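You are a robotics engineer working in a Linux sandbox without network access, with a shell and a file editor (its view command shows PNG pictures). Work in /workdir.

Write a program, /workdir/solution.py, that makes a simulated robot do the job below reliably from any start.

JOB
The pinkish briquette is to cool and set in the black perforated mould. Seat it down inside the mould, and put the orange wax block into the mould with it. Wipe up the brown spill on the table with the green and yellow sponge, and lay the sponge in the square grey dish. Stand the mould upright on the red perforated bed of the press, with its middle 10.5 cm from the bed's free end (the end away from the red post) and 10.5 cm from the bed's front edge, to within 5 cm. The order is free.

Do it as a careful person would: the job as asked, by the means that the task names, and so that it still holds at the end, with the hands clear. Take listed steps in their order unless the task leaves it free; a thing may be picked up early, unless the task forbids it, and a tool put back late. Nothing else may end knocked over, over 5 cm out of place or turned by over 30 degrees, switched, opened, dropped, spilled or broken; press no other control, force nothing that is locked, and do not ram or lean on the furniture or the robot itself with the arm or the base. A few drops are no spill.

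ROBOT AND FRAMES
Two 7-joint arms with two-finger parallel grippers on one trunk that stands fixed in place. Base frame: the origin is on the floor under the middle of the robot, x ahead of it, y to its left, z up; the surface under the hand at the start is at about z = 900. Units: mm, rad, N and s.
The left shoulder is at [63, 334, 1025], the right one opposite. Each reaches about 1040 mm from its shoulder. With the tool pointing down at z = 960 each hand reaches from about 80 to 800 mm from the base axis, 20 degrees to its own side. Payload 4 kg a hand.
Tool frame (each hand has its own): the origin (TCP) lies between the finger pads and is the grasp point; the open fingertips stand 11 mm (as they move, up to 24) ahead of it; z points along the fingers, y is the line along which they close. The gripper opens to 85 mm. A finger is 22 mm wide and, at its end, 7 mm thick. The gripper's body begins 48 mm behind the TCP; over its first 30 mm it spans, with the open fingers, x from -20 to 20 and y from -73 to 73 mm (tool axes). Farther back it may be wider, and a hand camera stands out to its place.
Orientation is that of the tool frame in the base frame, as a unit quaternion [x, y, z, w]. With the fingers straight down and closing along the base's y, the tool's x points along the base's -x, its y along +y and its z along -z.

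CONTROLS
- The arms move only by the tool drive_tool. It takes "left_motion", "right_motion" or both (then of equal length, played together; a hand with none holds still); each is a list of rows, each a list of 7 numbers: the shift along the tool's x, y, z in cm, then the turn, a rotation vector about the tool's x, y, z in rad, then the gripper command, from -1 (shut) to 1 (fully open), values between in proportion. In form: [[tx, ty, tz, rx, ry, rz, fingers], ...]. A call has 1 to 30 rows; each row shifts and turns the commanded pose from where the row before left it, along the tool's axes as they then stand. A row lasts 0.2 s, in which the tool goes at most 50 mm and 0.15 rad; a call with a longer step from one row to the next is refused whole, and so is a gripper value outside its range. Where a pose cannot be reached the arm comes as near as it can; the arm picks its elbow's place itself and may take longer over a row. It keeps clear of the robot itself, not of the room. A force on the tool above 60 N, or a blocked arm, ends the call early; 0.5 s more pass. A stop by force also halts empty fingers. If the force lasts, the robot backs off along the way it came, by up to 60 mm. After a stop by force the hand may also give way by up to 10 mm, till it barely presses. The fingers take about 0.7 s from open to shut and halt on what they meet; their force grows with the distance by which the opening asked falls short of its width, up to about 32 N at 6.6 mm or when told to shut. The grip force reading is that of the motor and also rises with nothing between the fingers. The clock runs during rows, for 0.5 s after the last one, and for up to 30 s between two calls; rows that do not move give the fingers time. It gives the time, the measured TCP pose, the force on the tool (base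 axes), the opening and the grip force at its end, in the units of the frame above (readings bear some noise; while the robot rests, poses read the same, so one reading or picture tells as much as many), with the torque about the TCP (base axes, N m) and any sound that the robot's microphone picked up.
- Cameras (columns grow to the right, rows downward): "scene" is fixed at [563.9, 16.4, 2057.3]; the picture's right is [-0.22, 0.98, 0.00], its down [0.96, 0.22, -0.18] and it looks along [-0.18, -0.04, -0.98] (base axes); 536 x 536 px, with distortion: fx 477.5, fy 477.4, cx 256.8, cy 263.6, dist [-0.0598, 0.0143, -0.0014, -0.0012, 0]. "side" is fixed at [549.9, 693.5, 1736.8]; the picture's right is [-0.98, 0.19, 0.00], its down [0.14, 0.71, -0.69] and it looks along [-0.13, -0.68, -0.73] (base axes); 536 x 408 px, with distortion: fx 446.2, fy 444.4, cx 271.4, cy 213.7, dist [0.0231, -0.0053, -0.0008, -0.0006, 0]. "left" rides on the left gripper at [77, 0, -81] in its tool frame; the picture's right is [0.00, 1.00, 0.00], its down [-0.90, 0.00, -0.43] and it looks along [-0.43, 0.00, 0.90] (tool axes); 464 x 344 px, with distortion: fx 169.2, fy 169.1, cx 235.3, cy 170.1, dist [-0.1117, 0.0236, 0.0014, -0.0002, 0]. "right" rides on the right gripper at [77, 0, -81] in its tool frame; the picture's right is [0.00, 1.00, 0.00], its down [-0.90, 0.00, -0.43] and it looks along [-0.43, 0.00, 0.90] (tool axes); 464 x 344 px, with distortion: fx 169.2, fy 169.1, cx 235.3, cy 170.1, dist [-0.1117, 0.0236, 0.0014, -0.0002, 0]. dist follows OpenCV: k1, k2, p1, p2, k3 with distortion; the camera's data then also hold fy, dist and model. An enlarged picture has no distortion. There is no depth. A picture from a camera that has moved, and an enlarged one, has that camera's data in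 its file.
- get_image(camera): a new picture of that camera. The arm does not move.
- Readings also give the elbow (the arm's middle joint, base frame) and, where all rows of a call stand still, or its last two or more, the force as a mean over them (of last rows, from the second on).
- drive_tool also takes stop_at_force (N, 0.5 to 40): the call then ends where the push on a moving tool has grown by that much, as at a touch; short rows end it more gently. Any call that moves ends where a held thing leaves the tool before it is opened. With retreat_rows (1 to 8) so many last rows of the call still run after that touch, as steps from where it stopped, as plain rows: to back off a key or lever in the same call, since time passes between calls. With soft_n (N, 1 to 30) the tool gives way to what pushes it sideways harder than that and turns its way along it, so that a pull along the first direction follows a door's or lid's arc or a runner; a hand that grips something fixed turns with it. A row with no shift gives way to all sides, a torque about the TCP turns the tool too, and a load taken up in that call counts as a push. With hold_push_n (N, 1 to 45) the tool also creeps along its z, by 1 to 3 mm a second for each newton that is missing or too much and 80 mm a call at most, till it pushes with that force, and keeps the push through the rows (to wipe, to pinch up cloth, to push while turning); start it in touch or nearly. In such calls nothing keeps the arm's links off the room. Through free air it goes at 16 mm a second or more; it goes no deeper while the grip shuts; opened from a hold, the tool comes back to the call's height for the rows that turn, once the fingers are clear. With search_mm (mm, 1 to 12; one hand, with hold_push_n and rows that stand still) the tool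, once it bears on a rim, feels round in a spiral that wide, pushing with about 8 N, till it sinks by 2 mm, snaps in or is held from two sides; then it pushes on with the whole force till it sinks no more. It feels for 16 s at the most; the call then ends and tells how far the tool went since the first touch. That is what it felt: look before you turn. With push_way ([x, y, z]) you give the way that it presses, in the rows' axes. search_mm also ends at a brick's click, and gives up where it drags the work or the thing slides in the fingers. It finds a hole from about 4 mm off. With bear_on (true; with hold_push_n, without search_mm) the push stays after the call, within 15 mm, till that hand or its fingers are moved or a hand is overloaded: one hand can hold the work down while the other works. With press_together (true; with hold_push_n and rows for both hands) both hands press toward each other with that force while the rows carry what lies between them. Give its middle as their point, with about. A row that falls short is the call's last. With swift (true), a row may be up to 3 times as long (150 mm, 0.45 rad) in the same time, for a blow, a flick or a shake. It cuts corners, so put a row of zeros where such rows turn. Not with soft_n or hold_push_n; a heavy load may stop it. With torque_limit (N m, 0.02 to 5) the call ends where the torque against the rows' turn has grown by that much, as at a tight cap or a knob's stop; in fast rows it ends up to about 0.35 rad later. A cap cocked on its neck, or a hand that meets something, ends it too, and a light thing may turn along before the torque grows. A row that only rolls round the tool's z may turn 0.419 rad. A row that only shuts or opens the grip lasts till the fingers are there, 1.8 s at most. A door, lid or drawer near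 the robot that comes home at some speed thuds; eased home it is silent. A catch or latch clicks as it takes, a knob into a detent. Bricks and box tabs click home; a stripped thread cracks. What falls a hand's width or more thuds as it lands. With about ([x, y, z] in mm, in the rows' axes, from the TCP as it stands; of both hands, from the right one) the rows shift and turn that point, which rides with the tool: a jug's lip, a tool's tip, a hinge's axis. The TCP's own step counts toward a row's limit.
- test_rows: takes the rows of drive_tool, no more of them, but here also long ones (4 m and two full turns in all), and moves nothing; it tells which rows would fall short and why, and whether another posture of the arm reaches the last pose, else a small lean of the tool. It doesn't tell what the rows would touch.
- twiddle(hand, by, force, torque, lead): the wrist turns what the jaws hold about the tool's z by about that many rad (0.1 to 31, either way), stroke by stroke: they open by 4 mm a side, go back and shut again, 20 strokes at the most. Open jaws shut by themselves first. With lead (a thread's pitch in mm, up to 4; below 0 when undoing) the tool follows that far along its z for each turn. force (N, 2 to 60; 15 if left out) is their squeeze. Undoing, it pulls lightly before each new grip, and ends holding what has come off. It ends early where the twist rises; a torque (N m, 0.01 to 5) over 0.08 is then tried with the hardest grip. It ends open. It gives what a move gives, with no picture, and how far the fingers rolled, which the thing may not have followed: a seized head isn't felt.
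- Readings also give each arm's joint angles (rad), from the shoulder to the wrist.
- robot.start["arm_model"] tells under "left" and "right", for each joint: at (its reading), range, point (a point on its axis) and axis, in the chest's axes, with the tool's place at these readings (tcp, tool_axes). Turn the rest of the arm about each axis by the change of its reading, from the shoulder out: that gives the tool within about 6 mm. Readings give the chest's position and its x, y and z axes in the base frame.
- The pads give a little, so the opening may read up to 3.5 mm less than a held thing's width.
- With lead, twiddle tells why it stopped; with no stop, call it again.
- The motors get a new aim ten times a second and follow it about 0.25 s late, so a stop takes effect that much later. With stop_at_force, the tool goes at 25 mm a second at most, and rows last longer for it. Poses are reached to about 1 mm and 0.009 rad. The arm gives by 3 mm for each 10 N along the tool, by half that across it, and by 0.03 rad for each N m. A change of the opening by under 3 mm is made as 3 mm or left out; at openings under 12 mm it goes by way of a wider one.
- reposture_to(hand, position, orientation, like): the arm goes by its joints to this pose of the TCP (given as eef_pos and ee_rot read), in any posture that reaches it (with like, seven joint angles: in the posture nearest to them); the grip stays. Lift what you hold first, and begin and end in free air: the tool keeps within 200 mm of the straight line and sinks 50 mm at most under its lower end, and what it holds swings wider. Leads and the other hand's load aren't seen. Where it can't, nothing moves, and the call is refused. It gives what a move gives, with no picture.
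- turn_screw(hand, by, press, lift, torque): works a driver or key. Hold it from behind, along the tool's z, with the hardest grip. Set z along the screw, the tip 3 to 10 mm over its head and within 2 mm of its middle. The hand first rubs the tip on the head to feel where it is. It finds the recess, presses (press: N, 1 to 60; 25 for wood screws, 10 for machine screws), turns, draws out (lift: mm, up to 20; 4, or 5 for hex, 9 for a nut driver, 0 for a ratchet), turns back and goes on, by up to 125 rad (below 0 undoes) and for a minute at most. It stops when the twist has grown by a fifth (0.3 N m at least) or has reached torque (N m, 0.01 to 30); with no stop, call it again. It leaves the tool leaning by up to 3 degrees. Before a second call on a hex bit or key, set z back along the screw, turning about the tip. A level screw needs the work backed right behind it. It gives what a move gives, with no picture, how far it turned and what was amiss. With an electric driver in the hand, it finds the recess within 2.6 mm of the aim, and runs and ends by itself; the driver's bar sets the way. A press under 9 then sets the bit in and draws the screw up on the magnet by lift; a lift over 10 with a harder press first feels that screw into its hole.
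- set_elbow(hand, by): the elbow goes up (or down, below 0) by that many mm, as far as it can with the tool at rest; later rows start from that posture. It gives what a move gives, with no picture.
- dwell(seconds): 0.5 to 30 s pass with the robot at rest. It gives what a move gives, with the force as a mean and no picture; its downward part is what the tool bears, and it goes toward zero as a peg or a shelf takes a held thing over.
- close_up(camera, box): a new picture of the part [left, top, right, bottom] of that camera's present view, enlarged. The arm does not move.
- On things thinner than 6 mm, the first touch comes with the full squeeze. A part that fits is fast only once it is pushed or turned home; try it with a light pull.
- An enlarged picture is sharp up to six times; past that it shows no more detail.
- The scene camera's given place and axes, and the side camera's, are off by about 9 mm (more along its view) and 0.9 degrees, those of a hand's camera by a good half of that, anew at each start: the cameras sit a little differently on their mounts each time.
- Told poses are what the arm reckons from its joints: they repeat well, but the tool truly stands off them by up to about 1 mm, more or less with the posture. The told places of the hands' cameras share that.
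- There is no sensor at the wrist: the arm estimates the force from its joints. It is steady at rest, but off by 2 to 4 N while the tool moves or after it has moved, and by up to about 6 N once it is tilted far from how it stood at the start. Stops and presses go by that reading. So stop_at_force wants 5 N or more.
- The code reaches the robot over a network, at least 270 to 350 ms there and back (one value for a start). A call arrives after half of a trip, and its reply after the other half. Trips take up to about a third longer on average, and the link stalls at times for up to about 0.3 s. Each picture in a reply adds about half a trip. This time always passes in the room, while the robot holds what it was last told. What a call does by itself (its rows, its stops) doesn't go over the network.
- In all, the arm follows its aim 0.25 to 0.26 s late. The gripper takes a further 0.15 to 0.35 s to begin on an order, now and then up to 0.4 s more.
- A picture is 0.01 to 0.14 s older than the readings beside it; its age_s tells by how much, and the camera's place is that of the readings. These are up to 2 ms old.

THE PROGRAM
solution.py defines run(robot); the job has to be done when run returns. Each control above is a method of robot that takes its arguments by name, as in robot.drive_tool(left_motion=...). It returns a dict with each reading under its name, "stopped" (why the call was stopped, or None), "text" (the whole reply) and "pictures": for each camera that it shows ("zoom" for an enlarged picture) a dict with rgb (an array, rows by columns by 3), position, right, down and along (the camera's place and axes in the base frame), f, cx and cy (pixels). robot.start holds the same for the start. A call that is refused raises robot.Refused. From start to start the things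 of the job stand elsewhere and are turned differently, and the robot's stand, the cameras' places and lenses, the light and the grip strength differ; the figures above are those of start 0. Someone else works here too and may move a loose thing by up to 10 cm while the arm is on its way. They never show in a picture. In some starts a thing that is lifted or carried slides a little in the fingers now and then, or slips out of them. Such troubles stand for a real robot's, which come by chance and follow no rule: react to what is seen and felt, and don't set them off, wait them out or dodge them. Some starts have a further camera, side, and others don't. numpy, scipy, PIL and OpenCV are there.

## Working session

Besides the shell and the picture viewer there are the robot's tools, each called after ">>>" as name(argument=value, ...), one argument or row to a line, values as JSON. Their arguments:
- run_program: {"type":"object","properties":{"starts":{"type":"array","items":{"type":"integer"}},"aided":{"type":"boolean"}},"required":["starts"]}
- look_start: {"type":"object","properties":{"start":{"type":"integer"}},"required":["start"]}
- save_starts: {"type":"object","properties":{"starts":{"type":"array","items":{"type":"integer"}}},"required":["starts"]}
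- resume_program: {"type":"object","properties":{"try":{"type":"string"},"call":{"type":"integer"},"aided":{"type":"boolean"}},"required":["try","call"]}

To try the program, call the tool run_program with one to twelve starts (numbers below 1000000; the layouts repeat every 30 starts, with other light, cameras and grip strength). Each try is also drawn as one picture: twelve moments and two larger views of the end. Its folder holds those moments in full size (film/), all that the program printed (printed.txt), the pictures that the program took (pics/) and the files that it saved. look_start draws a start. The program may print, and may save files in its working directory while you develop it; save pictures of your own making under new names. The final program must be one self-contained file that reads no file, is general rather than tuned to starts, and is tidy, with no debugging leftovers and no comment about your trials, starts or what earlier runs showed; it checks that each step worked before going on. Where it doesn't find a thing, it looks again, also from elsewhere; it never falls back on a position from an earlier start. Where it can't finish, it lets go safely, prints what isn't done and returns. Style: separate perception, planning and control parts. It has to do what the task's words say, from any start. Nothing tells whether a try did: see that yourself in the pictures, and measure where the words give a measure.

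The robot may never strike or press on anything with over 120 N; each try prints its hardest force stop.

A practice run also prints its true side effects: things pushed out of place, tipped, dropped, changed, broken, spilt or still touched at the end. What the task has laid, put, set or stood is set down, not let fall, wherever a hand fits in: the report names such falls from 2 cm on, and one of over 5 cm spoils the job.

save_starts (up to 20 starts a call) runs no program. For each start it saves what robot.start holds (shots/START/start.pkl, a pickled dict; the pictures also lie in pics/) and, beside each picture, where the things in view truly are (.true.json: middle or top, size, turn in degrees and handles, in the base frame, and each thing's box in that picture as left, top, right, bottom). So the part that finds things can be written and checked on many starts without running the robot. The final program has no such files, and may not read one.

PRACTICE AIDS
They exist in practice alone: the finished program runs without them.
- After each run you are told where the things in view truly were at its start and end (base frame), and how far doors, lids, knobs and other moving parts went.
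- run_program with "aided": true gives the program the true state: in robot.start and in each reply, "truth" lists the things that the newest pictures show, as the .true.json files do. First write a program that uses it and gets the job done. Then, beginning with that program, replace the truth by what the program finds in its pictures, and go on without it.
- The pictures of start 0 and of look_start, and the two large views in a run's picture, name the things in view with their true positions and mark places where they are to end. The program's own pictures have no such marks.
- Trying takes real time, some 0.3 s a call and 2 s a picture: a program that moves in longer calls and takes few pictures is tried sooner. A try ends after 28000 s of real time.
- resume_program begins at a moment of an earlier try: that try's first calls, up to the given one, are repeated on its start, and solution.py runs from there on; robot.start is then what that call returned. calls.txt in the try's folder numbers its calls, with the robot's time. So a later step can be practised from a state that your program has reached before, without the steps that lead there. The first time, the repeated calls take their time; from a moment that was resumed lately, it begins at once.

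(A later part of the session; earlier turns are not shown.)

```bash
cd /workdir; for r in 039_start116; do echo == $r; grep -n -E "SURVEY bed|INJECT" runs/$r/log.txt; awk '/INJECT displace/{f=1} f' runs/$r/log.txt | head -150 | cut -c1-200; done
```

```text
== 039_start116
1:INJECT plan ('f', -90)
59:SURVEY bed press bed [725.2  35.8 922.5] yaw 89.7 ERR [-0.7  6.3  0. ] -0.3 tilt None goal [724.5 172.3 945. ] tub [ 732.  510. 1085.]
258:INJECT displace [  0. -90.   0.]
309:INJECT over
INJECT displace [  0. -90.   0.]
> stand_the_mould 
> take mould
> hover mould
> find mould
> examine mould
   #133 t=244 l rows 2  p [ 716.1  150.9 1109. ] h -1 F [-1.8, -0.3, -0.7] open 84.7 0.0 q [ 0.4  0.5  0.2  1.1  0.   1.  -0.3] 
   #134 t=245 l rows 1  p [ 698.2  150.9 1111.2] h -1 F [-0.8, -0.7, -0.5] open 84.7 0.0 q [ 0.4  0.6  0.2  1.   0.   1.2 -0.3] 
   #135 t=246 l rows 2  p [ 698.4  150.8 1111. ] h -1 F [-0.9, -0.6, -0.3] open 84.7 0.0 q [ 0.4  0.6  0.2  1.   0.   1.2 -0.3] 
   #136 picture left rec 26
      refine mould [769.4 345.1 950. ] yaw -179.8 ERR [ 44.4 192.1 -45. ] -179.8 tilt 0 score 0.00 from [777.2 315.6 950. ]
      refine mould [723.3 150.3 995. ] yaw -0.5 ERR [-1.7 -2.7  0. ] -0.5 tilt 0 score 1.61 from [717.2 147.6 995. ]
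      refine mould [747.4 237.5 995. ] yaw 87.2 ERR [22.4 84.5  0. ] 87.2 tilt 0 score 0.00 from [768.2 189.6 995. ]
      refine mould [673.6 178.4 995. ] yaw -90.5 ERR [-51.4  25.4   0. ] -90.5 tilt 0 score 0.00 from [654.2  99.6 995. ]
      refine mould [723.3 150.3 995. ] yaw -0.5 ERR [-1.7 -2.7  0. ] -0.5 tilt 0 score 1.61 from [723.2 150.6 995. ]
< examine mould mould [723.3 150.3 995. ] yaw -0.5 ERR [-1.7 -2.7  0. ] -0.5 tilt 0
< find mould mould [723.3 150.3 995. ] yaw -0.5 ERR [-1.7 -2.7  0. ] -0.5 tilt 0
   #137 t=249 l rows 2  p [ 698.3  150.8 1111.1] h -1 F [-1.0, -0.5, -0.3] open 58.1 0.1 q [ 0.4  0.6  0.2  1.   0.   1.2 -0.3] 
   #138 t=250 l rows 2  p [ 726.   215.3 1110.5] h -0 F [-2.4, -1.6, -0.8] open 58.1 0.2 q [ 0.3  0.5  0.2  1.1 -0.   1.  -0.2] 
   #139 t=252 l rows 1 {'stop_at_force': 12.0} p [ 726.4  215.4 1088.9] h -1 F [-1.5, -1.9, -1.0] open 58.1 0.0 q [ 0.3  0.5  0.2  1.2 -0.   0.9 -0.2] 
> lies_still mould
   #140 t=253 l rows 2  p [ 726.4  215.5 1089.1] h -1 F [-1.5, -1.9, -0.9] open 58.1 0.0 q [ 0.3  0.5  0.2  1.2 -0.   0.9 -0.2] 
   #141 picture left rec 27
      refine mould [722.6 138.  995. ] yaw -1.5 ERR [ -2.4 -15.    0. ] -1.5 tilt 0 score 0.00 from [723.3 150.3 995. ]
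< lies_still mould False
   #142 t=256 l rows 2  p [ 726.4  215.5 1089.1] h -1 F [-1.5, -2.0, -0.9] open 84.7 0.0 q [ 0.3  0.5  0.2  1.2 -0.   0.9 -0.2] 
> find mould
> examine mould
   #143 t=257 l rows 1  p [ 726.1  215.6 1109.8] h -1 F [-0.5, -1.6, -2.0] open 84.7 0.1 q [ 0.3  0.5  0.2  1.1 -0.   1.  -0.2] 
   #144 t=258 l rows 2  p [ 698.8  150.8 1110.4] h -0 F [-0.7, -1.0, -0.8] open 84.7 0.0 q [ 0.4  0.6  0.2  1.   0.   1.2 -0.3] 
   #145 t=259 l rows 2  p [ 699.1  150.  1110.9] h -0 F [-0.9, -1.6, -0.6] open 84.7 0.0 q [ 0.4  0.6  0.2  1.   0.   1.2 -0.3] 
   #146 picture left rec 28
      refine mould [723.3 150.7 995. ] yaw -0.4 ERR [-1.7 -2.3  0. ] -0.4 tilt 0 score 1.57 from [717.3 147.3 995. ]
      refine mould [673.2 178.1 995. ] yaw -89.8 ERR [-51.8  25.1   0. ] -89.8 tilt 0 score 0.00 from [651.3 198.3 995. ]
      refine mould [723.3 150.7 995. ] yaw -0.4 ERR [-1.7 -2.3  0. ] -0.4 tilt 0 score 1.57 from [723.3 150.3 995. ]
< examine mould mould [723.3 150.7 995. ] yaw -0.4 ERR [-1.7 -2.3  0. ] -0.4 tilt 0
< find mould mould [723.3 150.7 995. ] yaw -0.4 ERR [-1.7 -2.3  0. ] -0.4 tilt 0
   #147 t=262 l rows 2  p [ 698.8  149.9 1110.4] h -0 F [-0.9, -1.3, -0.6] open 58.1 0.1 q [ 0.4  0.6  0.2  1.   0.   1.2 -0.3] 
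   #148 t=263 l rows 2  p [ 726.5  215.3 1110.2] h -0 F [-0.2, -1.6, -0.9] open 58.1 0.1 q [ 0.3  0.5  0.2  1.1 -0.   1.  -0.2] 
   #149 t=265 l rows 1 {'stop_at_force': 12.0} p [ 726.7  215.8 1088.1] h -0 F [-0.7, -0.7, -0.3] open 58.1 0.2 q [ 0.3  0.5  0.2  1.2  0.   1.  -0.2] 
< hover mould mould [723.3 150.7 995. ] yaw -0.4 ERR [-1.7 -2.3  0. ] -0.4 tilt 0
> lower 
   #150 t=266 l rows 1  p [ 726.1  216.4 1089. ] h -1 F [-1.0, -0.6, -0.7] open 58.1 0.1 q [ 0.3  0.5  0.2  1.2 -0.   1.  -0.2] 
   #151 t=271 l rows 18 {'stop_at_force': 8} p [ 725.9  216.4 1028.1] h -1 F [-1.0, -0.8, 0.1] open 58.1 0.1 q [ 0.3  0.6  0.2  1.3 -0.   0.8 -0.2] STOP stopped in row 18 (left hand): the force on the
   #152 t=273 l rows 2  p [ 725.7  215.5 1031.4] h -1 F [-2.4, -1.1, 2.4] open 39.6 34.6 q [ 0.3  0.5  0.2  1.3 -0.   0.8 -0.2] 
   #153 t=274 l rows 2  p [ 725.7  215.5 1031.3] h -1 F [-2.3, -0.9, 2.6] open 39.6 34.7 q [ 0.3  0.5  0.2  1.3 -0.   0.8 -0.2] 
   #154 t=275 l rows 1  p [ 724.2  214.7 1033.8] h -0 F [0.3, -3.5, -12.0] open 39.6 34.6 q [ 0.3  0.6  0.2  1.3  0.   0.8 -0.2] 
   #155 t=277 l rows 1 {'stop_at_force': 12.0} p [ 728.5  217.2 1040.2] h -1 F [-0.7, -1.5, -19.3] open 40.1 34.8 q [ 0.3  0.6  0.2  1.3  0.   0.8 -0.2] 
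> set_down 
   #156 t=279 l rows 5  p [ 729.5  133.7 1070.4] h -2 F [-0.4, 8.7, 5.5] open 46.8 33.8 q [ 0.4  0.6  0.2  1.1  0.   0.9 -0.3] 
   #157 t=281 l rows 2 {'stop_at_force': 12.0} p [ 729.4  132.4 1063.9] h -1 F [-2.3, -1.3, -13.7] open 46.3 32.8 q [ 0.5  0.6  0.2  1.1  0.1  0.9 -0.3] STOP stopped in row 2 (left hand): the force on
INJECT over
PRINT Setback in 'add the wax': the left hand met something on its way
> recover 
   #158 t=282 l rows 2  p [ 729.5  133.6 1064.6] h -1 F [-2.3, -1.4, -14.2] open 46.3 31.3 q [ 0.5  0.6  0.2  1.1  0.1  0.9 -0.3] 
   #159 t=284 l rows 2  p [ 729.7  133.9 1093.5] h -1 F [0.6, -1.3, -7.7] open 10.1 34.8 q [ 0.5  0.6  0.2  1.1  0.   1.  -0.3] 
   #160 t=286 l rows 4  p [ 729.4  215.8 1109.4] h -1 F [5.4, -2.6, 5.7] open 10.1 34.6 q [ 0.3  0.5  0.2  1.1  0.   1.  -0.2] 
   #161 t=288 l rows 1 {'stop_at_force': 12.0} p [ 728.5  215.4 1109.5] h -1 F [-3.5, -2.0, -10.1] open 10.1 35.1 q [ 0.3  0.5  0.2  1.1  0.   1.  -0.2] STOP stopped in row 1 (left hand): the force on
   #162 t=290 l rows 2  p [ 729.4  215.5 1109.9] h -1 F [-0.5, -2.1, 0.3] open 30.7 0.3 q [ 0.3  0.5  0.2  1.1  0.   1.  -0.2] 
   #163 t=292 l rows 2  p [ 728.4  215.6 1109.9] h -1 F [-1.2, -1.8, -0.4] open 85.2 0.0 q [ 0.3  0.5  0.2  1.1  0.   1.  -0.2] 
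> inspect_press 
> find mould
> examine mould
   #164 t=293 l rows 2  p [ 703.2  151.5 1109.2] h -1 F [-1.1, 0.2, -1.8] open 85.2 0.1 q [ 0.4  0.6  0.2  1.   0.   1.2 -0.3] 
   #165 t=295 l rows 2  p [ 703.2  150.5 1109.2] h -1 F [-1.2, 0.2, -1.7] open 85.2 0.0 q [ 0.4  0.6  0.2  1.   0.   1.2 -0.3] 
   #166 picture left rec 29
      refine mould [771.5 345.8 950. ] yaw 179.5 ERR [ -41.5 -179.8  -63. ] -0.5 tilt 90 score 0.00 from [776.8 315.4 950. ]
      refine mould [738.4 247.5 995. ] yaw 179.4 ERR [ -8.4 -81.5 -18. ] -0.6 tilt 90 score 0.00 from [761.8 273.4 995. ]
      refine mould [729.4 144.9 995. ] yaw 179.7 ERR [  0.6  21.1 -18. ] -0.3 tilt 90 score 0.00 from [725.8 150.4 995. ]
   #167 t=298 l rows 7  p [ 455.5  151.1 1110.6] h -1 F [0.3, -0.2, -1.8] open 85.2 0.0 q [ 0.7  0.   0.1  1.7  0.3  1.  -0.7] 
   #168 t=302 l rows 13  p [ 279.8  449.3 1109.4] h -90 F [0.7, -0.5, -0.8] open 85.2 0.0 q [ 0.9 -0.4  0.9  1.8  0.3  1.6  1.6] 
   #169 t=303 l rows 3  p [ 280.   449.7 1199.9] h -90 F [-0.1, 1.2, -1.8] open 85.2 0.0 q [ 0.9 -0.3  0.9  1.5  0.3  1.8  1.6] 
   #170 picture scene rec 30
   #171 picture side rec 31
      refine mould [267.7 489.1 950. ] yaw 84.3 ERR [ 462.3 -323.1  -63. ] -95.7 tilt 90 score 0.78 from [292. 414. 950.]
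      refine mould [256.8 495.6 950. ] yaw 90.0 ERR [ 473.2 -329.6  -63. ] -90.0 tilt 90 score 0.00 from [292. 514. 950.]
      refine mould [ 320.  -751.9  950. ] yaw 179.5 ERR [410.  917.9 -63. ] -0.5 tilt 90 score 1.15 from [ 332. -698.  950.]
      refine mould [635.1 159.  995. ] yaw -0.3 ERR [ 94.9   7.  -18. ] 179.7 tilt 90 score 0.00 from [688. 126. 995.]
      refine mould [770.8 159.7 995. ] yaw -179.5 ERR [-40.8   6.3 -18. ] 0.5 tilt 90 score 0.00 from [748. 122. 995.]
> examine mould
   #172 t=311 l rows 30  p [ 286.8 -302.4 1140.2] h -34 F [0.0, 0.3, -0.2] open 85.2 0.0 q [ 1.3  1.   0.1  0.   0.1  1.9 -0.6] 
   >> left hand out of reach, approached as far as the arm can: row 20 (row 20: joint 4 at its end (1 is at the shoulder); short by 23.0 mm and 0.035 rad)
   #173 t=312 l rows 12  p [ 286.7 -303.6 1140.5] h -34 F [-0.3, 0.7, -0.1] open 85.2 0.1 q [ 1.3  1.   0.1  0.   0.1  1.9 -0.6] 
   >> left hand out of reach, approached as far as the arm can: row 1 (row 1: joint 4 at its end (1 is at the shoulder); short by 36.0 mm and 0.052 rad)
   #174 t=314 l rows 12 {'stop_at_force': 12.0} p [ 287.1 -306.7 1140.3] h -34 F [-0.8, 3.2, 0.0] open 85.2 0.1 q [ 1.3  1.   0.1  0.   0.1  1.9 -0.6] 
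   >> left hand out of reach, approached as far as the arm can: row 1 (row 1: joint 4 at its end (1 is at the shoulder); short by 36.0 mm and 0.052 rad)
   #175 t=315 l rows 12 {'stop_at_force': 12.0} p [ 287.9 -307.9 1141.1] h -33 F [-0.2, 2.8, -0.4] open 85.2 0.1 q [ 1.3  1.   0.1  0.   0.1  1.9 -0.6] 
   >> left hand out of reach, approached as far as the arm can: row 1 (row 1: joint 4 at its end (1 is at the shoulder); short by 36.0 mm and 0.052 rad)
PRINT Setback in 'inspect press': the left hand fell short of its aim
> recover 
   #176 t=316 l rows 2  p [ 287.8 -307.8 1141. ] h -33 F [-0.1, 2.8, -0.6] open 85.2 0.1 q [ 1.3  1.   0.1  0.   0.1  1.9 -0.6] 
> inspect_press 
> find mould
> examine mould
   #177 t=320 l rows 13  p [ 457.7  154.5 1112. ] h -1 F [-1.7, -2.8, -0.4] open 85.2 0.0 q [ 1.   0.   0.5  1.7  0.3  1.  -0.6] 
   #178 t=322 l rows 1  p [ 455.6  150.5 1109.7] h -1 F [-1.2, -0.9, 0.1] open 85.2 0.0 q [ 1.   0.   0.5  1.7  0.3  1.  -0.7] 
   #179 t=325 l rows 7  p [ 700.7  152.  1110.2] h -1 F [-2.6, -0.9, -0.9] open 85.2 0.1 q [ 0.6  0.6  0.5  1.  -0.2  1.2 -0.1] 
   #180 t=326 l rows 2  p [ 700.8  152.  1109.9] h -1 F [-2.7, -0.9, -0.8] open 85.2 0.0 q [ 0.6  0.6  0.5  1.  -0.2  1.2 -0.1] 
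   #181 picture left rec 32
      refine mould [742.9 144.7 995. ] yaw 179.8 ERR [-12.9  21.3 -18. ] -0.2 tilt 90 score 0.00 from [725.8 150.4 995. ]
   #182 t=330 l rows 7  p [ 456.   153.7 1108.4] h -1 F [-1.2, -0.6, -0.6] open 85.2 0.1 q [ 1.1  0.   0.5  1.7  0.3  1.  -0.6] 
   #183 t=333 l rows 13  p [ 278.9  449.2 1111.4] h -90 F [0.2, -0.4, -0.1] open 85.2 0.2 q [ 1.3 -0.6  0.9  1.8  0.5  1.7  1.2] 
   #184 t=335 l rows 3  p [ 280.1  449.6 1199.8] h -90 F [0.3, 0.7, -1.4] open 85.2 0.1 q [ 1.2 -0.5  0.9  1.5  0.4  2.   1.3] 
   #185 t=336 l rows 1 {'stop_at_force': 12.0} p [ 279.9  449.4 1180.3] h -90 F [-0.4, 0.8, 0.6] open 85.2 0.0 q [ 1.2 -0.6  0.9  1.6  0.4  1.9  1.3] 
   #186 UNWIND left [-1.8  0.5 -2.2  1.5  0.5  1.9  1.3] None
   #187 t=346 l rows 1  p [ 280.4  449.4 1200.4] h -90 F [0.0, 0.4, -0.5] open 85.2 0.0 q [-1.8  0.5 -2.2  1.5  0.5  2.   1.3] 
   #188 picture scene rec 33
   #189 picture side rec 34
      refine mould [263.4 437.7 950. ] yaw 83.5 ERR [ 466.6 -271.7  -63. ] -96.5 tilt 90 score 0.00 from [292. 414. 950.]
      refine mould [280.9 559.2 950. ] yaw 101.1 ERR [ 449.1 -393.2  -63. ] -78.9 tilt 90 score 0.00 from [292. 518. 950.]
      refine mould [ 314.  -751.8  950. ] yaw -0.5 ERR [416.  917.8 -63. ] 179.5 tilt 90 score 1.12 from [ 332. -698.  950.]
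      refine mould [673.  158.1 995. ] yaw 3.1 ERR [ 57.    7.9 -18. ] -176.9 tilt 90 score 0.00 from [684. 126. 995.]
      refine mould [771.5 159.7 995. ] yaw 179.9 ERR [-41.5   6.3 -18. ] -0.1 tilt 90 score 0.00 from [748. 122. 995.]
> examine mould
   #190 t=354 l rows 30  p [ 286.8 -310.5 1140.5] h -34 F [-2.7, 5.1, -1.9] open 85.2 0.1 q [-1.9 -1.  -2.7  0.  -0.3  1.9 -0.6] 
   >> left hand out of reach, approached as far as the arm can: row 20 (row 20: joint 4 at its end (1 is at the shoulder); short by 19.0 mm and 0.017 rad)
   #191 t=356 l rows 12  p [ 286.9 -314.  1140.8] h -33 F [-2.6, 7.4, -2.7] open 85.2 0.2 q [-1.9 -1.  -2.7  0.  -0.3  1.9 -0.6] 
   >> left hand out of reach, approached as far as the arm can: row 1 (row 1: joint 4 at its end (1 is at the shoulder); short by 35.0 mm and 0.052 rad)
   #192 t=357 l rows 11 {'stop_at_force': 12.0} p [ 287.4 -316.9 1141.3] h -33 F [-2.3, 8.9, -3.4] open 85.2 0.0 q [-1.9 -1.  -2.7  0.  -0.3  1.9 -0.6] 
   >> left hand out of reach, approached as far as the arm can: row 1 (row 1: joint 4 at its end (1 is at the shoulder); short by 38.0 mm and 0.052 rad)
   #193 t=359 l rows 11 {'stop_at_force': 12.0} p [ 287.5 -319.3 1141.6] h -33 F [-2.4, 10.3, -3.5] open 85.2 0.0 q [-1.9 -1.  -2.7  0.  -0.3  1.9 -0.6] 
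   >> left hand out of reach, approached as far as the arm can: row 1 (row 1: joint 4 at its end (1 is at the shoulder); short by 38.0 mm and 0.052 rad)
PRINT Setback in 'inspect press': the left hand fell short of its aim
> recover 
   #194 t=360 l rows 2  p [ 287.6 -319.5 1141.5] h -33 F [-2.6, 10.9, -3.6] open 85.2 0.1 q [-1.9 -1.  -2.7  0.  -0.3  1.9 -0.6] 
> inspect_press 
> find mould
> examine mould
   #195 t=364 l rows 13  p [ 451.9  162.2 1119.8] h -1 F [-0.6, -1.5, 0.0] open 85.2 0.0 q [-1.6 -0.1 -2.1  1.7  0.2  1.1 -0.5] 
   #196 t=366 l rows 1 {'stop_at_force': 12.0} p [ 456.2  151.  1110.1] h -1 F [-0.9, -0.5, -0.8] open 85.2 0.0 q [-1.6 -0.1 -2.1  1.7  0.1  1.  -0.5] 
   #197 t=369 l rows 7  p [ 699.6  151.3 1110.5] h -0 F [0.3, -0.7, -1.3] open 85.2 0.1 q [-2.5 -0.7 -2.3  1.  -0.5  1.3  0. ] 
   #198 t=372 l rows 7  p [ 457.4  153.3 1111.1] h -1 F [0.7, -0.3, -1.4] open 85.2 0.1 q [-1.6 -0.1 -2.   1.7  0.1  1.  -0.5] 
   #199 t=373 l rows 2  p [ 455.5  153.2 1180.3] h -0 F [0.1, -0.8, -0.7] open 85.2 0.0 q [-1.6 -0.1 -2.   1.5  0.1  1.2 -0.5] 
   #200 UNWIND left [ 1.6 -0.   1.   1.5  0.3  1.3 -0.6] None
   #201 t=386 l rows 2 {'stop_at_force': 12.0} p [ 456.3  151.7 1110.1] h -0 F [-0.4, 0.1, 0.1] open 85.2 0.1 q [ 1.5  0.   1.   1.7  0.3  1.  -0.7] 
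   #202 t=389 l rows 7  p [ 701.6  150.1 1109.2] h -1 F [-1.9, -0.5, -1.7] open 85.2 0.0 q [ 0.7  0.6  0.8  1.  -0.4  1.2 -0. ] 
   #203 t=390 l rows 2  p [ 701.3  149.9 1109.3] h -1 F [-1.9, -0.6, -1.6] open 85.2 0.1 q [ 0.7  0.6  0.8  1.  -0.4  1.2 -0. ] 
   #204 picture left rec 35
      refine mould [770.5 345.3 950. ] yaw 179.5 ERR [ -40.5 -179.3  -63. ] -0.5 tilt 90 score 0.00 from [776.8 315.4 950. ]
      refine mould [729.5 144.8 995. ] yaw 179.8 ERR [  0.5  21.2 -18. ] -0.2 tilt 90 score 0.00 from [725.8 150.4 995. ]
   #205 t=393 l rows 7  p [ 455.2  151.6 1108.5] h -1 F [-0.5, -0.2, -0.9] open 85.2 0.1 q [ 1.5 -0.   1.   1.8  0.3  1.  -0.7] 
   #206 t=397 l rows 13  p [ 280.7  450.9 1111.6] h 270 F [0.6, -1.1, -0.5] open 85.2 0.0 q [ 1.5 -0.8  0.8  1.8  0.6  1.9  1. ] 
   #207 t=398 l rows 3  p [ 280.2  448.7 1200.2] h -90 F [-0.5, 0.9, -0.9] open 85.2 0.0 q [ 1.3 -0.5  0.9  1.5  0.4  2.   1.3] 
   #208 picture scene rec 36
   #209 picture side rec 37
      refine mould [268.  488.9 950. ] yaw 84.2 ERR [ 462.  -322.9  -63. ] -95.8 tilt 90 score 0.00 from [292. 414. 950.]
      refine mould [ 314.  -751.8  950. ] yaw 179.5 ERR [416.  917.8 -63. ] -0.5 tilt 90 score 1.11 from [ 332. -698.  950.]
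      refine mould [291.2 558.6 950. ] yaw 100.6 ERR [ 438.8 -392.6  -63. ] -79.4 tilt 90 score 0.00 from [292. 514. 950.]
      refine mould [634.4 159.4 995. ] yaw -0.8 ERR [ 95.6   6.6 -18. ] 179.2 tilt 90 score 0.00 from [688. 126. 995.]
      refine mould [771.2 159.5 995. ] yaw -179.5 ERR [-41.2   6.5 -18. ] 0.5 tilt 90 score 0.00 from [748. 122. 995.]
```

View /workdir/runs/039_start116/film.png

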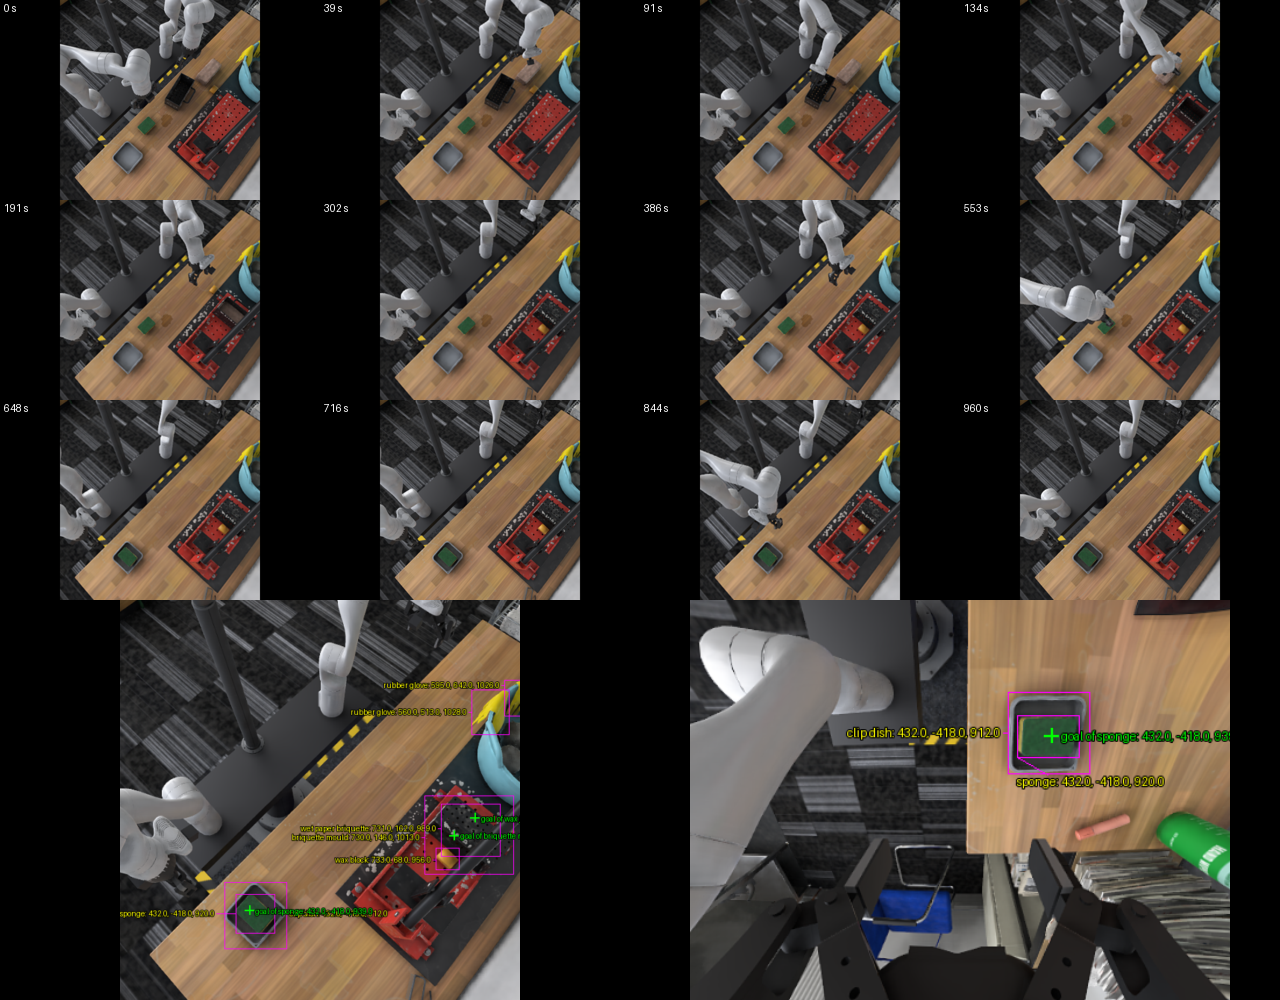

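```bash
cd /workdir; for r in 039_start111; do echo == $r; grep -n -E "SURVEY bed|INJECT" runs/$r/log.txt; awk '/INJECT over/{f=1} f' runs/$r/log.txt | head -75 | cut -c1-260; done; echo; awk '/INJECT over/{f=1} f' runs/039_start112/log.txt | grep -v refine | head -70 | cut -c1-200
```

```text
== 039_start111
1:INJECT plan ('e', 88)
58:SURVEY bed press bed [676.2  86.9 922.5] yaw 89.6 ERR [0.4 5.3 0. ] -0.4 tilt None goal [675.7 223.4 945. ] tub [ 684.  558. 1085.]
145:INJECT displace [ 0. 88.  0.]
201:INJECT over
INJECT over
> inspect_press 
> find mould
> examine mould
   #108 t=208 l rows 1  p [ 676.5  246.9 1110.2] h -1 F [0.5, -0.5, 0.4] open 84.8 0.0 q [ 0.5  0.4  0.5  1.3 -0.2  0.9  0. ] 
   #109 t=209 l rows 2  p [ 650.4  204.3 1110.2] h 0 F [-0.3, -0.2, 2.2] open 84.8 0.1 q [ 0.6  0.4  0.5  1.3 -0.2  1.1 -0.1] 
   #110 t=211 l rows 2  p [ 650.6  204.1 1110.2] h -0 F [-0.8, -0.5, 2.6] open 84.8 0.0 q [ 0.6  0.4  0.5  1.3 -0.2  1.1 -0.1] 
   #111 picture left rec 20
      refine mould [714.9 329.3 950. ] yaw -0.5 ERR [ 35.9  37.3 -45. ] -0.5 tilt 0 score 1.29 from [682.1 368.8 950. ]
      refine mould [580.8 331.1 950. ] yaw 13.5 ERR [-98.2  39.1 -45. ] 13.5 tilt 0 score 0.00 from [634.1 371.8 950. ]
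      refine mould [689.7 316.1 995. ] yaw -179.9 ERR [10.7 24.1  0. ] -179.9 tilt 0 score 1.05 from [670.1 299.8 995. ]
      refine mould [688.8 316.1 995. ] yaw -179.4 ERR [ 9.8 24.1  0. ] -179.4 tilt 0 score 1.05 from [718.1 299.8 995. ]
      refine mould [623.6 314.1 995. ] yaw 176.4 ERR [-55.4  22.1   0. ] 176.4 tilt 0 score 0.00 from [622.1 299.8 995. ]
      refine mould [686.6 215.3 995. ] yaw -2.9 ERR [  7.6 -76.7   0. ] -2.9 tilt 0 score 0.00 from [676.1 203.8 995. ]
   #112 t=213 l rows 3  p [ 664.6  315.3 1109.9] h -0 F [-0.7, -2.0, 1.2] open 84.8 0.1 q [ 0.3  0.4  0.5  1.3 -0.3  1.1  0.2] 
   #113 t=215 l rows 2  p [ 664.5  315.6 1109.9] h -0 F [-0.9, -0.7, 1.0] open 84.8 0.1 q [ 0.3  0.4  0.5  1.3 -0.3  1.1  0.2] 
   #114 picture left rec 21
      refine mould [555.3 300.  950. ] yaw 2.0 ERR [-123.7    8.   -45. ] 2.0 tilt 0 score 0.00 from [533.7 298.1 950. ]
      refine mould [673.6 291.6 995. ] yaw -179.9 ERR [-5.4 -0.4  0. ] -179.9 tilt 0 score 0.00 from [668.7 286.1 995. ]
      refine mould [673.7 291.5 995. ] yaw 179.9 ERR [-5.3 -0.5  0. ] 179.9 tilt 0 score 0.00 from [716.7 286.1 995. ]
      refine mould [673.3 291.8 995. ] yaw -179.7 ERR [-5.7 -0.2  0. ] -179.7 tilt 0 score 0.00 from [620.7 289.1 995. ]
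      refine mould [696.2 320.5 995. ] yaw 179.6 ERR [17.2 28.5  0. ] 179.6 tilt 0 score 0.96 from [689.7 316.1 995. ]
   #115 t=219 l rows 7  p [ 409.1  316.2 1110.2] h -0 F [0.5, 0.7, 1.8] open 84.8 0.1 q [ 0.6 -0.3  0.4  1.9  0.2  1.  -0.3] 
   #116 t=222 l rows 13  p [ 279.8  449.4 1109.6] h -90 F [-1.3, -0.8, 0.1] open 84.8 0.1 q [ 1.1 -0.5  0.9  1.8  0.4  1.7  1.4] 
   #117 t=224 l rows 3  p [ 279.5  451.8 1200.4] h -90 F [-0.2, -0.3, 1.8] open 84.8 0.1 q [ 1.1 -0.5  0.9  1.5  0.4  1.9  1.4] 
   #118 picture scene rec 22
   #119 picture side rec 23
      refine mould [ 436.2 -619.5  950. ] yaw -170.9 ERR [-241.8 -910.5  -45. ] -170.9 tilt 0 score 0.00 from [ 436. -638.  950.]
      refine mould [ 491.5 -612.5  950. ] yaw -167.9 ERR [-186.5 -903.5  -45. ] -167.9 tilt 0 score 0.00 from [ 484. -634.  950.]
      refine mould [666.9 366.5 950. ] yaw 88.1 ERR [-11.1  75.5 -45. ] 88.1 tilt 0 score 1.24 from [660. 366. 950.]
      refine mould [612.1 315.3 995. ] yaw 174.8 ERR [-65.9  24.3   0. ] 174.8 tilt 0 score 1.05 from [608. 310. 995.]
      refine mould [672.9 313.5 995. ] yaw 178.8 ERR [-5.1 22.5  0. ] 178.8 tilt 0 score 1.07 from [676. 310. 995.]
      refine mould [653.5 284.8 995. ] yaw 123.2 ERR [-24.5  -6.2   0. ] 123.2 tilt 0 score 0.00 from [644. 274. 995.]
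> examine mould
   #120 t=232 l rows 24  p [ 407.6  341.6 1109.3] h 88 F [-0.9, 0.7, 0.6] open 84.8 0.0 q [ 0.4  0.1  0.1  1.6  0.4  1.5 -1.9] 
   #121 t=235 l rows 7  p [ 624.   339.  1111.8] h 88 F [0.9, -0.8, 2.4] open 84.8 0.0 q [ 0.3  0.7  0.2  0.8  0.3  1.7 -1.6] STOP stopped in row 7 (left hand): the arm was blocked (forearm on something outside); the commanded pose
   >> the left wrist leant on something, up to 40 N
   >> stops so far: 1
PRINT Setback in 'inspect press': stopped in row 7 (left hand): the arm was blocked (forearm on something outside); the commanded pose is now the measured one
> recover 
   #122 t=236 l rows 2  p [ 624.1  339.2 1111.6] h 88 F [0.9, -0.8, 2.2] open 84.8 0.1 q [ 0.3  0.7  0.2  0.8  0.3  1.7 -1.6] 
   >> stops so far: 1
> inspect_press 
> find mould
> examine mould
   #123 t=239 l rows 6  p [ 406.6  341.  1111.5] h 88 F [-1.4, 0.7, 0.4] open 84.8 0.1 q [ 0.5  0.1  0.2  1.6  0.4  1.5 -1.9] 
   >> stops so far: 1
   #124 t=242 l rows 12  p [ 408.2  205.8 1110.1] h -0 F [0.0, 0.9, 1.7] open 84.8 0.0 q [ 0.6 -0.1  0.1  1.9  0.3  1.  -0.6] 
   >> stops so far: 1
   #125 t=244 l rows 7  p [ 651.9  204.5 1109.9] h -0 F [-1.2, 1.5, 1.7] open 84.8 0.1 q [ 0.4  0.4  0.2  1.2  0.   1.1 -0.2] 
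   >> stops so far: 1
   #126 t=245 l rows 2  p [ 651.5  204.8 1109.7] h -0 F [-1.7, 0.7, 1.4] open 84.8 0.0 q [ 0.4  0.4  0.2  1.2  0.   1.1 -0.2] 
   >> stops so far: 1
   #127 picture left rec 24
      refine mould [715.5 338.4 950. ] yaw -12.3 ERR [ 37.5  47.4 -45. ] -12.3 tilt 0 score 0.00 from [682.1 368.8 950. ]
      refine mould [584.1 320.2 950. ] yaw 16.0 ERR [-93.9  29.2 -45. ] 16.0 tilt 0 score 0.00 from [634.1 374.8 950. ]
      refine mould [689.9 308.5 995. ] yaw -180.0 ERR [11.9 17.5  0. ] -180.0 tilt 0 score 1.13 from [670.1 299.8 995. ]
      refine mould [728.9 314.7 995. ] yaw -179.8 ERR [50.9 23.7  0. ] -179.8 tilt 0 score 0.00 from [718.1 302.8 995. ]
      refine mould [619.4 312.9 995. ] yaw -3.6 ERR [-58.6  21.9   0. ] -3.6 tilt 0 score 0.00 from [622.1 296.8 995. ]
      refine mould [688.9 216.2 995. ] yaw -2.5 ERR [ 10.9 -74.8   0. ] -2.5 tilt 0 score 0.00 from [676.1 203.8 995. ]
   #128 t=248 l rows 3  p [ 664.7  307.9 1110.8] h -0 F [-3.0, -1.4, 1.0] open 84.8 0.0 q [ 0.2  0.4  0.2  1.3 -0.1  1.1  0. ] 
   >> stops so far: 1
   #129 t=249 l rows 2  p [ 664.6  308.1 1110.4] h 0 F [-2.8, -0.3, 1.3] open 84.8 0.0 q [ 0.2  0.4  0.2  1.3 -0.1  1.1  0. ] 
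   >> stops so far: 1
   #130 picture left rec 25
      refine mould [550.5 301.3 950. ] yaw 0.3 ERR [-127.5   10.3  -45. ] 0.3 tilt 0 score 0.00 from [530.9 302.5 950. ]
      refine mould [677.4 291.5 995. ] yaw 0.2 ERR [-0.6  0.5  0. ] 0.2 tilt 0 score 1.30 from [668.9 287.5 995. ]
      refine mould [677.5 291.5 995. ] yaw 0.2 ERR [-0.5  0.5  0. ] 0.2 tilt 0 score 1.30 from [716.9 287.5 995. ]
      refine mould [621.8 291.3 995. ] yaw 0.4 ERR [-56.2   0.3   0. ] 0.4 tilt 0 score 0.00 from [620.9 290.5 995. ]
      refine mould [677.4 291.5 995. ] yaw 0.2 ERR [-0.6  0.5  0. ] 0.2 tilt 0 score 1.30 from [689.9 308.5 995. ]
   #131 t=251 l rows 1  p [ 652.2  291.  1110.5] h 0 F [0.3, -1.1, 1.9] open 84.8 0.1 q [ 0.2  0.4  0.2  1.3 -0.1  1.1 -0. ] 
   >> stops so far: 1
   #132 t=253 l rows 2  p [ 652.3  291.3 1110.3] h 0 F [0.2, -1.1, 1.9] open 84.8 0.1 q [ 0.2  0.4  0.2  1.3 -0.1  1.1 -0. ] 
   >> stops so far: 1
   #133 picture left rec 26

INJECT over
> inspect_press 
> find mould
> examine mould
   #175 t=315 l rows 1  p [ 727.8  238.6 1110. ] h -0 F [0.7, -3.2, -0.7] open 85.2 0.1 q [ 0.4  0.5  0.4  1.1 -0.1  1.  -0. ] 
   #176 t=316 l rows 1  p [ 700.1  224.7 1109.7] h -1 F [1.4, -2.4, -0.7] open 85.2 0.1 q [ 0.4  0.5  0.3  1.1 -0.2  1.1 -0.1] 
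   #177 t=317 l rows 2  p [ 700.4  224.7 1109.8] h -1 F [0.8, -2.1, -0.7] open 85.2 0.1 q [ 0.4  0.5  0.3  1.1 -0.2  1.1 -0.1] 
   #178 picture left rec 32
   #179 t=320 l rows 3  p [ 701.5  314.7 1111.1] h -0 F [-0.6, -2.9, 0.0] open 85.2 0.0 q [ 0.2  0.5  0.3  1.1 -0.2  1.1  0.1] 
   #180 t=321 l rows 2  p [ 701.6  314.8 1110.8] h 0 F [-0.7, -3.2, 0.0] open 85.2 0.1 q [ 0.2  0.5  0.3  1.1 -0.2  1.1  0.1] 
   #181 picture left rec 33
< examine mould mould [724.5 300.8 995. ] yaw -179.2 ERR [1.2 0.2 0. ] -0.2 tilt 0
< find mould mould [724.5 300.8 995. ] yaw -179.2 ERR [1.2 0.2 0. ] -0.2 tilt 0
< inspect_press  stand_the_mould
> stand_the_mould 
> take mould
> hover mould
> find mould
> examine mould
   #182 t=323 l rows 1  p [ 699.7  300.2 1110.8] h 1 F [-0.5, -2.8, -1.1] open 85.2 0.0 q [ 0.2  0.5  0.3  1.1 -0.2  1.1  0. ] 
   #183 t=325 l rows 2  p [ 699.9  299.7 1110.6] h 1 F [-0.6, -2.9, -1.3] open 85.2 0.1 q [ 0.2  0.5  0.3  1.1 -0.2  1.1  0.1] 
   #184 picture left rec 34
< examine mould mould [725.3 300.4 995. ] yaw -179.2 ERR [0.3 0.6 0. ] -0.2 tilt 0
< find mould mould [725.3 300.4 995. ] yaw -179.2 ERR [0.3 0.6 0. ] -0.2 tilt 0
   #185 t=328 l rows 2  p [ 699.9  299.8 1110.7] h 1 F [-0.6, -2.5, -1.2] open 58.4 0.0 q [ 0.2  0.5  0.3  1.1 -0.2  1.1  0.1] 
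   #186 t=329 l rows 2  p [ 728.3  236.1 1110.4] h 1 F [-0.6, -4.8, 0.7] open 58.4 0.0 q [ 0.4  0.5  0.3  1.1 -0.1  1.  -0.1] 
   #187 t=330 l rows 1 {'stop_at_force': 12.0} p [ 728.7  234.5 1089.3] h 1 F [-1.0, -3.3, 0.1] open 58.4 0.1 q [ 0.4  0.5  0.3  1.2 -0.1  1.  -0.1] 
> lies_still mould
   #188 t=332 l rows 2  p [ 728.3  234.7 1088.9] h 1 F [-1.8, -3.3, -0.4] open 58.4 0.1 q [ 0.4  0.5  0.3  1.2 -0.1  1.  -0.1] 
   #189 picture left rec 35
< lies_still mould False
   #190 t=334 l rows 2  p [ 728.3  234.7 1088.8] h 1 F [-1.5, -3.2, -0.4] open 85.2 0.1 q [ 0.4  0.5  0.3  1.2 -0.1  1.  -0.1] 
> find mould
> examine mould
   #191 t=336 l rows 1  p [ 728.3  234.2 1110.4] h 1 F [-0.2, -3.4, 1.2] open 85.2 0.0 q [ 0.4  0.5  0.3  1.1 -0.1  1.  -0.1] 
   #192 t=337 l rows 2  p [ 700.4  300.1 1109.8] h 1 F [1.4, -4.5, 0.4] open 85.2 0.1 q [ 0.3  0.5  0.4  1.1 -0.2  1.1  0.1] 
   #193 t=338 l rows 2  p [ 700.6  300.6 1109.6] h 1 F [1.0, -4.6, 0.1] open 85.2 0.1 q [ 0.2  0.5  0.3  1.1 -0.2  1.1  0.1] 
   #194 picture left rec 36
< examine mould mould [724.9 300.6 995. ] yaw -179.0 ERR [0.8 0.4 0. ] 0.0 tilt 0
< find mould mould [724.9 300.6 995. ] yaw -179.0 ERR [0.8 0.4 0. ] 0.0 tilt 0
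   #195 t=341 l rows 2  p [ 700.6  300.6 1109.8] h 1 F [0.9, -4.6, 0.4] open 58.4 0.0 q [ 0.2  0.5  0.3  1.1 -0.2  1.1  0.1] 
   #196 t=343 l rows 2  p [ 727.9  235.9 1109.5] h 1 F [1.1, -5.0, -0.5] open 58.4 0.1 q [ 0.4  0.5  0.4  1.1 -0.1  1.  -0.1] 
   #197 t=345 l rows 1 {'stop_at_force': 12.0} p [ 729.2  235.1 1088.4] h 1 F [0.1, -5.1, -0.6] open 58.4 0.1 q [ 0.4  0.5  0.4  1.2 -0.1  1.  -0.1] 
< hover mould mould [724.9 300.6 995. ] yaw -179.0 ERR [0.8 0.4 0. ] 0.0 tilt 0
> lower 
   #198 t=346 l rows 1  p [ 728.8  236.1 1089.5] h 1 F [0.1, -5.8, -1.5] open 58.4 0.1 q [ 0.4  0.5  0.4  1.2 -0.1  1.  -0.1] 
   #199 t=351 l rows 18 {'stop_at_force': 8} p [ 728.7  235.7 1028.1] h 1 F [0.6, -3.3, 1.9] open 58.4 0.4 q [ 0.4  0.6  0.3  1.3 -0.1  0.8 -0.1] STOP stopped in row 18 (left hand): the force on the t
   #200 t=353 l rows 2  p [ 729.2  237.4 1031.2] h 1 F [0.8, -1.3, 3.7] open 40.0 36.7 q [ 0.4  0.6  0.3  1.3 -0.1  0.8 -0.1] 
   #201 t=355 l rows 2  p [ 729.2  237.3 1031.1] h 1 F [1.1, -2.7, 4.0] open 40.0 36.2 q [ 0.4  0.6  0.3  1.3 -0.1  0.8 -0.1] 
   #202 t=356 l rows 1  p [ 728.2  237.  1032.5] h 1 F [2.4, -1.8, -8.6] open 40.0 36.4 q [ 0.4  0.6  0.3  1.3 -0.1  0.8 -0.1] 
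   #203 t=357 l rows 1 {'stop_at_force': 12.0} p [ 731.   236.1 1042.3] h 1 F [0.1, -5.3, -16.5] open 40.4 37.2 q [ 0.3  0.5  0.3  1.3 -0.2  0.8 -0.1] 
> set_down 
   #204 t=359 l rows 4  p [ 726.3  158.9 1044.8] h 0 F [-1.4, -4.1, -17.0] open 40.8 36.8 q [ 0.5  0.6  0.4  1.2 -0.1  0.9 -0.2] 
   #205 t=361 l rows 1  p [ 728.3  159.4 1043. ] h -0 F [-0.3, -5.5, -15.8] open 40.8 35.8 q [ 0.5  0.6  0.4  1.2 -0.1  0.9 -0.2] 
> lower 
   #206 t=362 l rows 1  p [ 728.7  158.6 1040.5] h 0 F [-1.2, -4.7, -14.1] open 40.8 36.4 q [ 0.5  0.6  0.4  1.2 -0.1  0.9 -0.2] 
   #207 t=364 l rows 10 {'stop_at_force': 12} p [ 727.5  156.6 1032.6] h 0 F [-1.8, -5.2, -12.9] open 40.4 36.4 q [ 0.5  0.6  0.4  1.2 -0.1  0.9 -0.2] STOP stopped in row 6 (left hand): the force on t
> let_go 
   #208 t=367 l rows 2  p [ 728.5  156.  1030.2] h 0 F [0.6, -5.1, 0.7] open 56.8 0.1 q [ 0.5  0.6  0.4  1.2 -0.1  0.8 -0.2] 
   #209 t=368 l rows 2  p [ 726.4  156.7 1093.5] h 0 F [0.5, -4.3, -1.1] open 56.8 0.1 q [ 0.5  0.6  0.4  1.1 -0.1  1.  -0.2] 
   #210 t=370 l rows 2  p [ 726.5  156.6 1093.3] h 0 F [0.2, -4.4, -0.4] open 85.2 0.0 q [ 0.5  0.6  0.4  1.1 -0.1  1.  -0.2] 
> inspect_press 
> find mould
> examine mould
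   #211 t=371 l rows 1  p [ 727.1  156.7 1109.7] h 0 F [0.1, -4.7, -1.4] open 85.2 0.1 q [ 0.5  0.6  0.4  1.  -0.1  1.1 -0.2] 
   #212 t=372 l rows 2  p [ 699.6  222.7 1110.3] h -0 F [1.2, -4.4, -0.3] open 85.2 0.0 q [ 0.4  0.5  0.3  1.1 -0.1  1.1 -0.1] 
   #213 t=373 l rows 2  p [ 699.9  222.9 1109.9] h -0 F [1.0, -4.5, -0.2] open 85.2 0.0 q [ 0.4  0.5  0.3  1.1 -0.1  1.1 -0.1] 
   #214 picture left rec 37
< examine mould mould [724.4 219.  995. ] yaw -178.9 ERR [ 0.3 -0.   0. ] 0.1 tilt 0
< find mould mould [724.4 219.  995. ] yaw -178.9 ERR [ 0.3 -0.   0. ] 0.1 tilt 0
```

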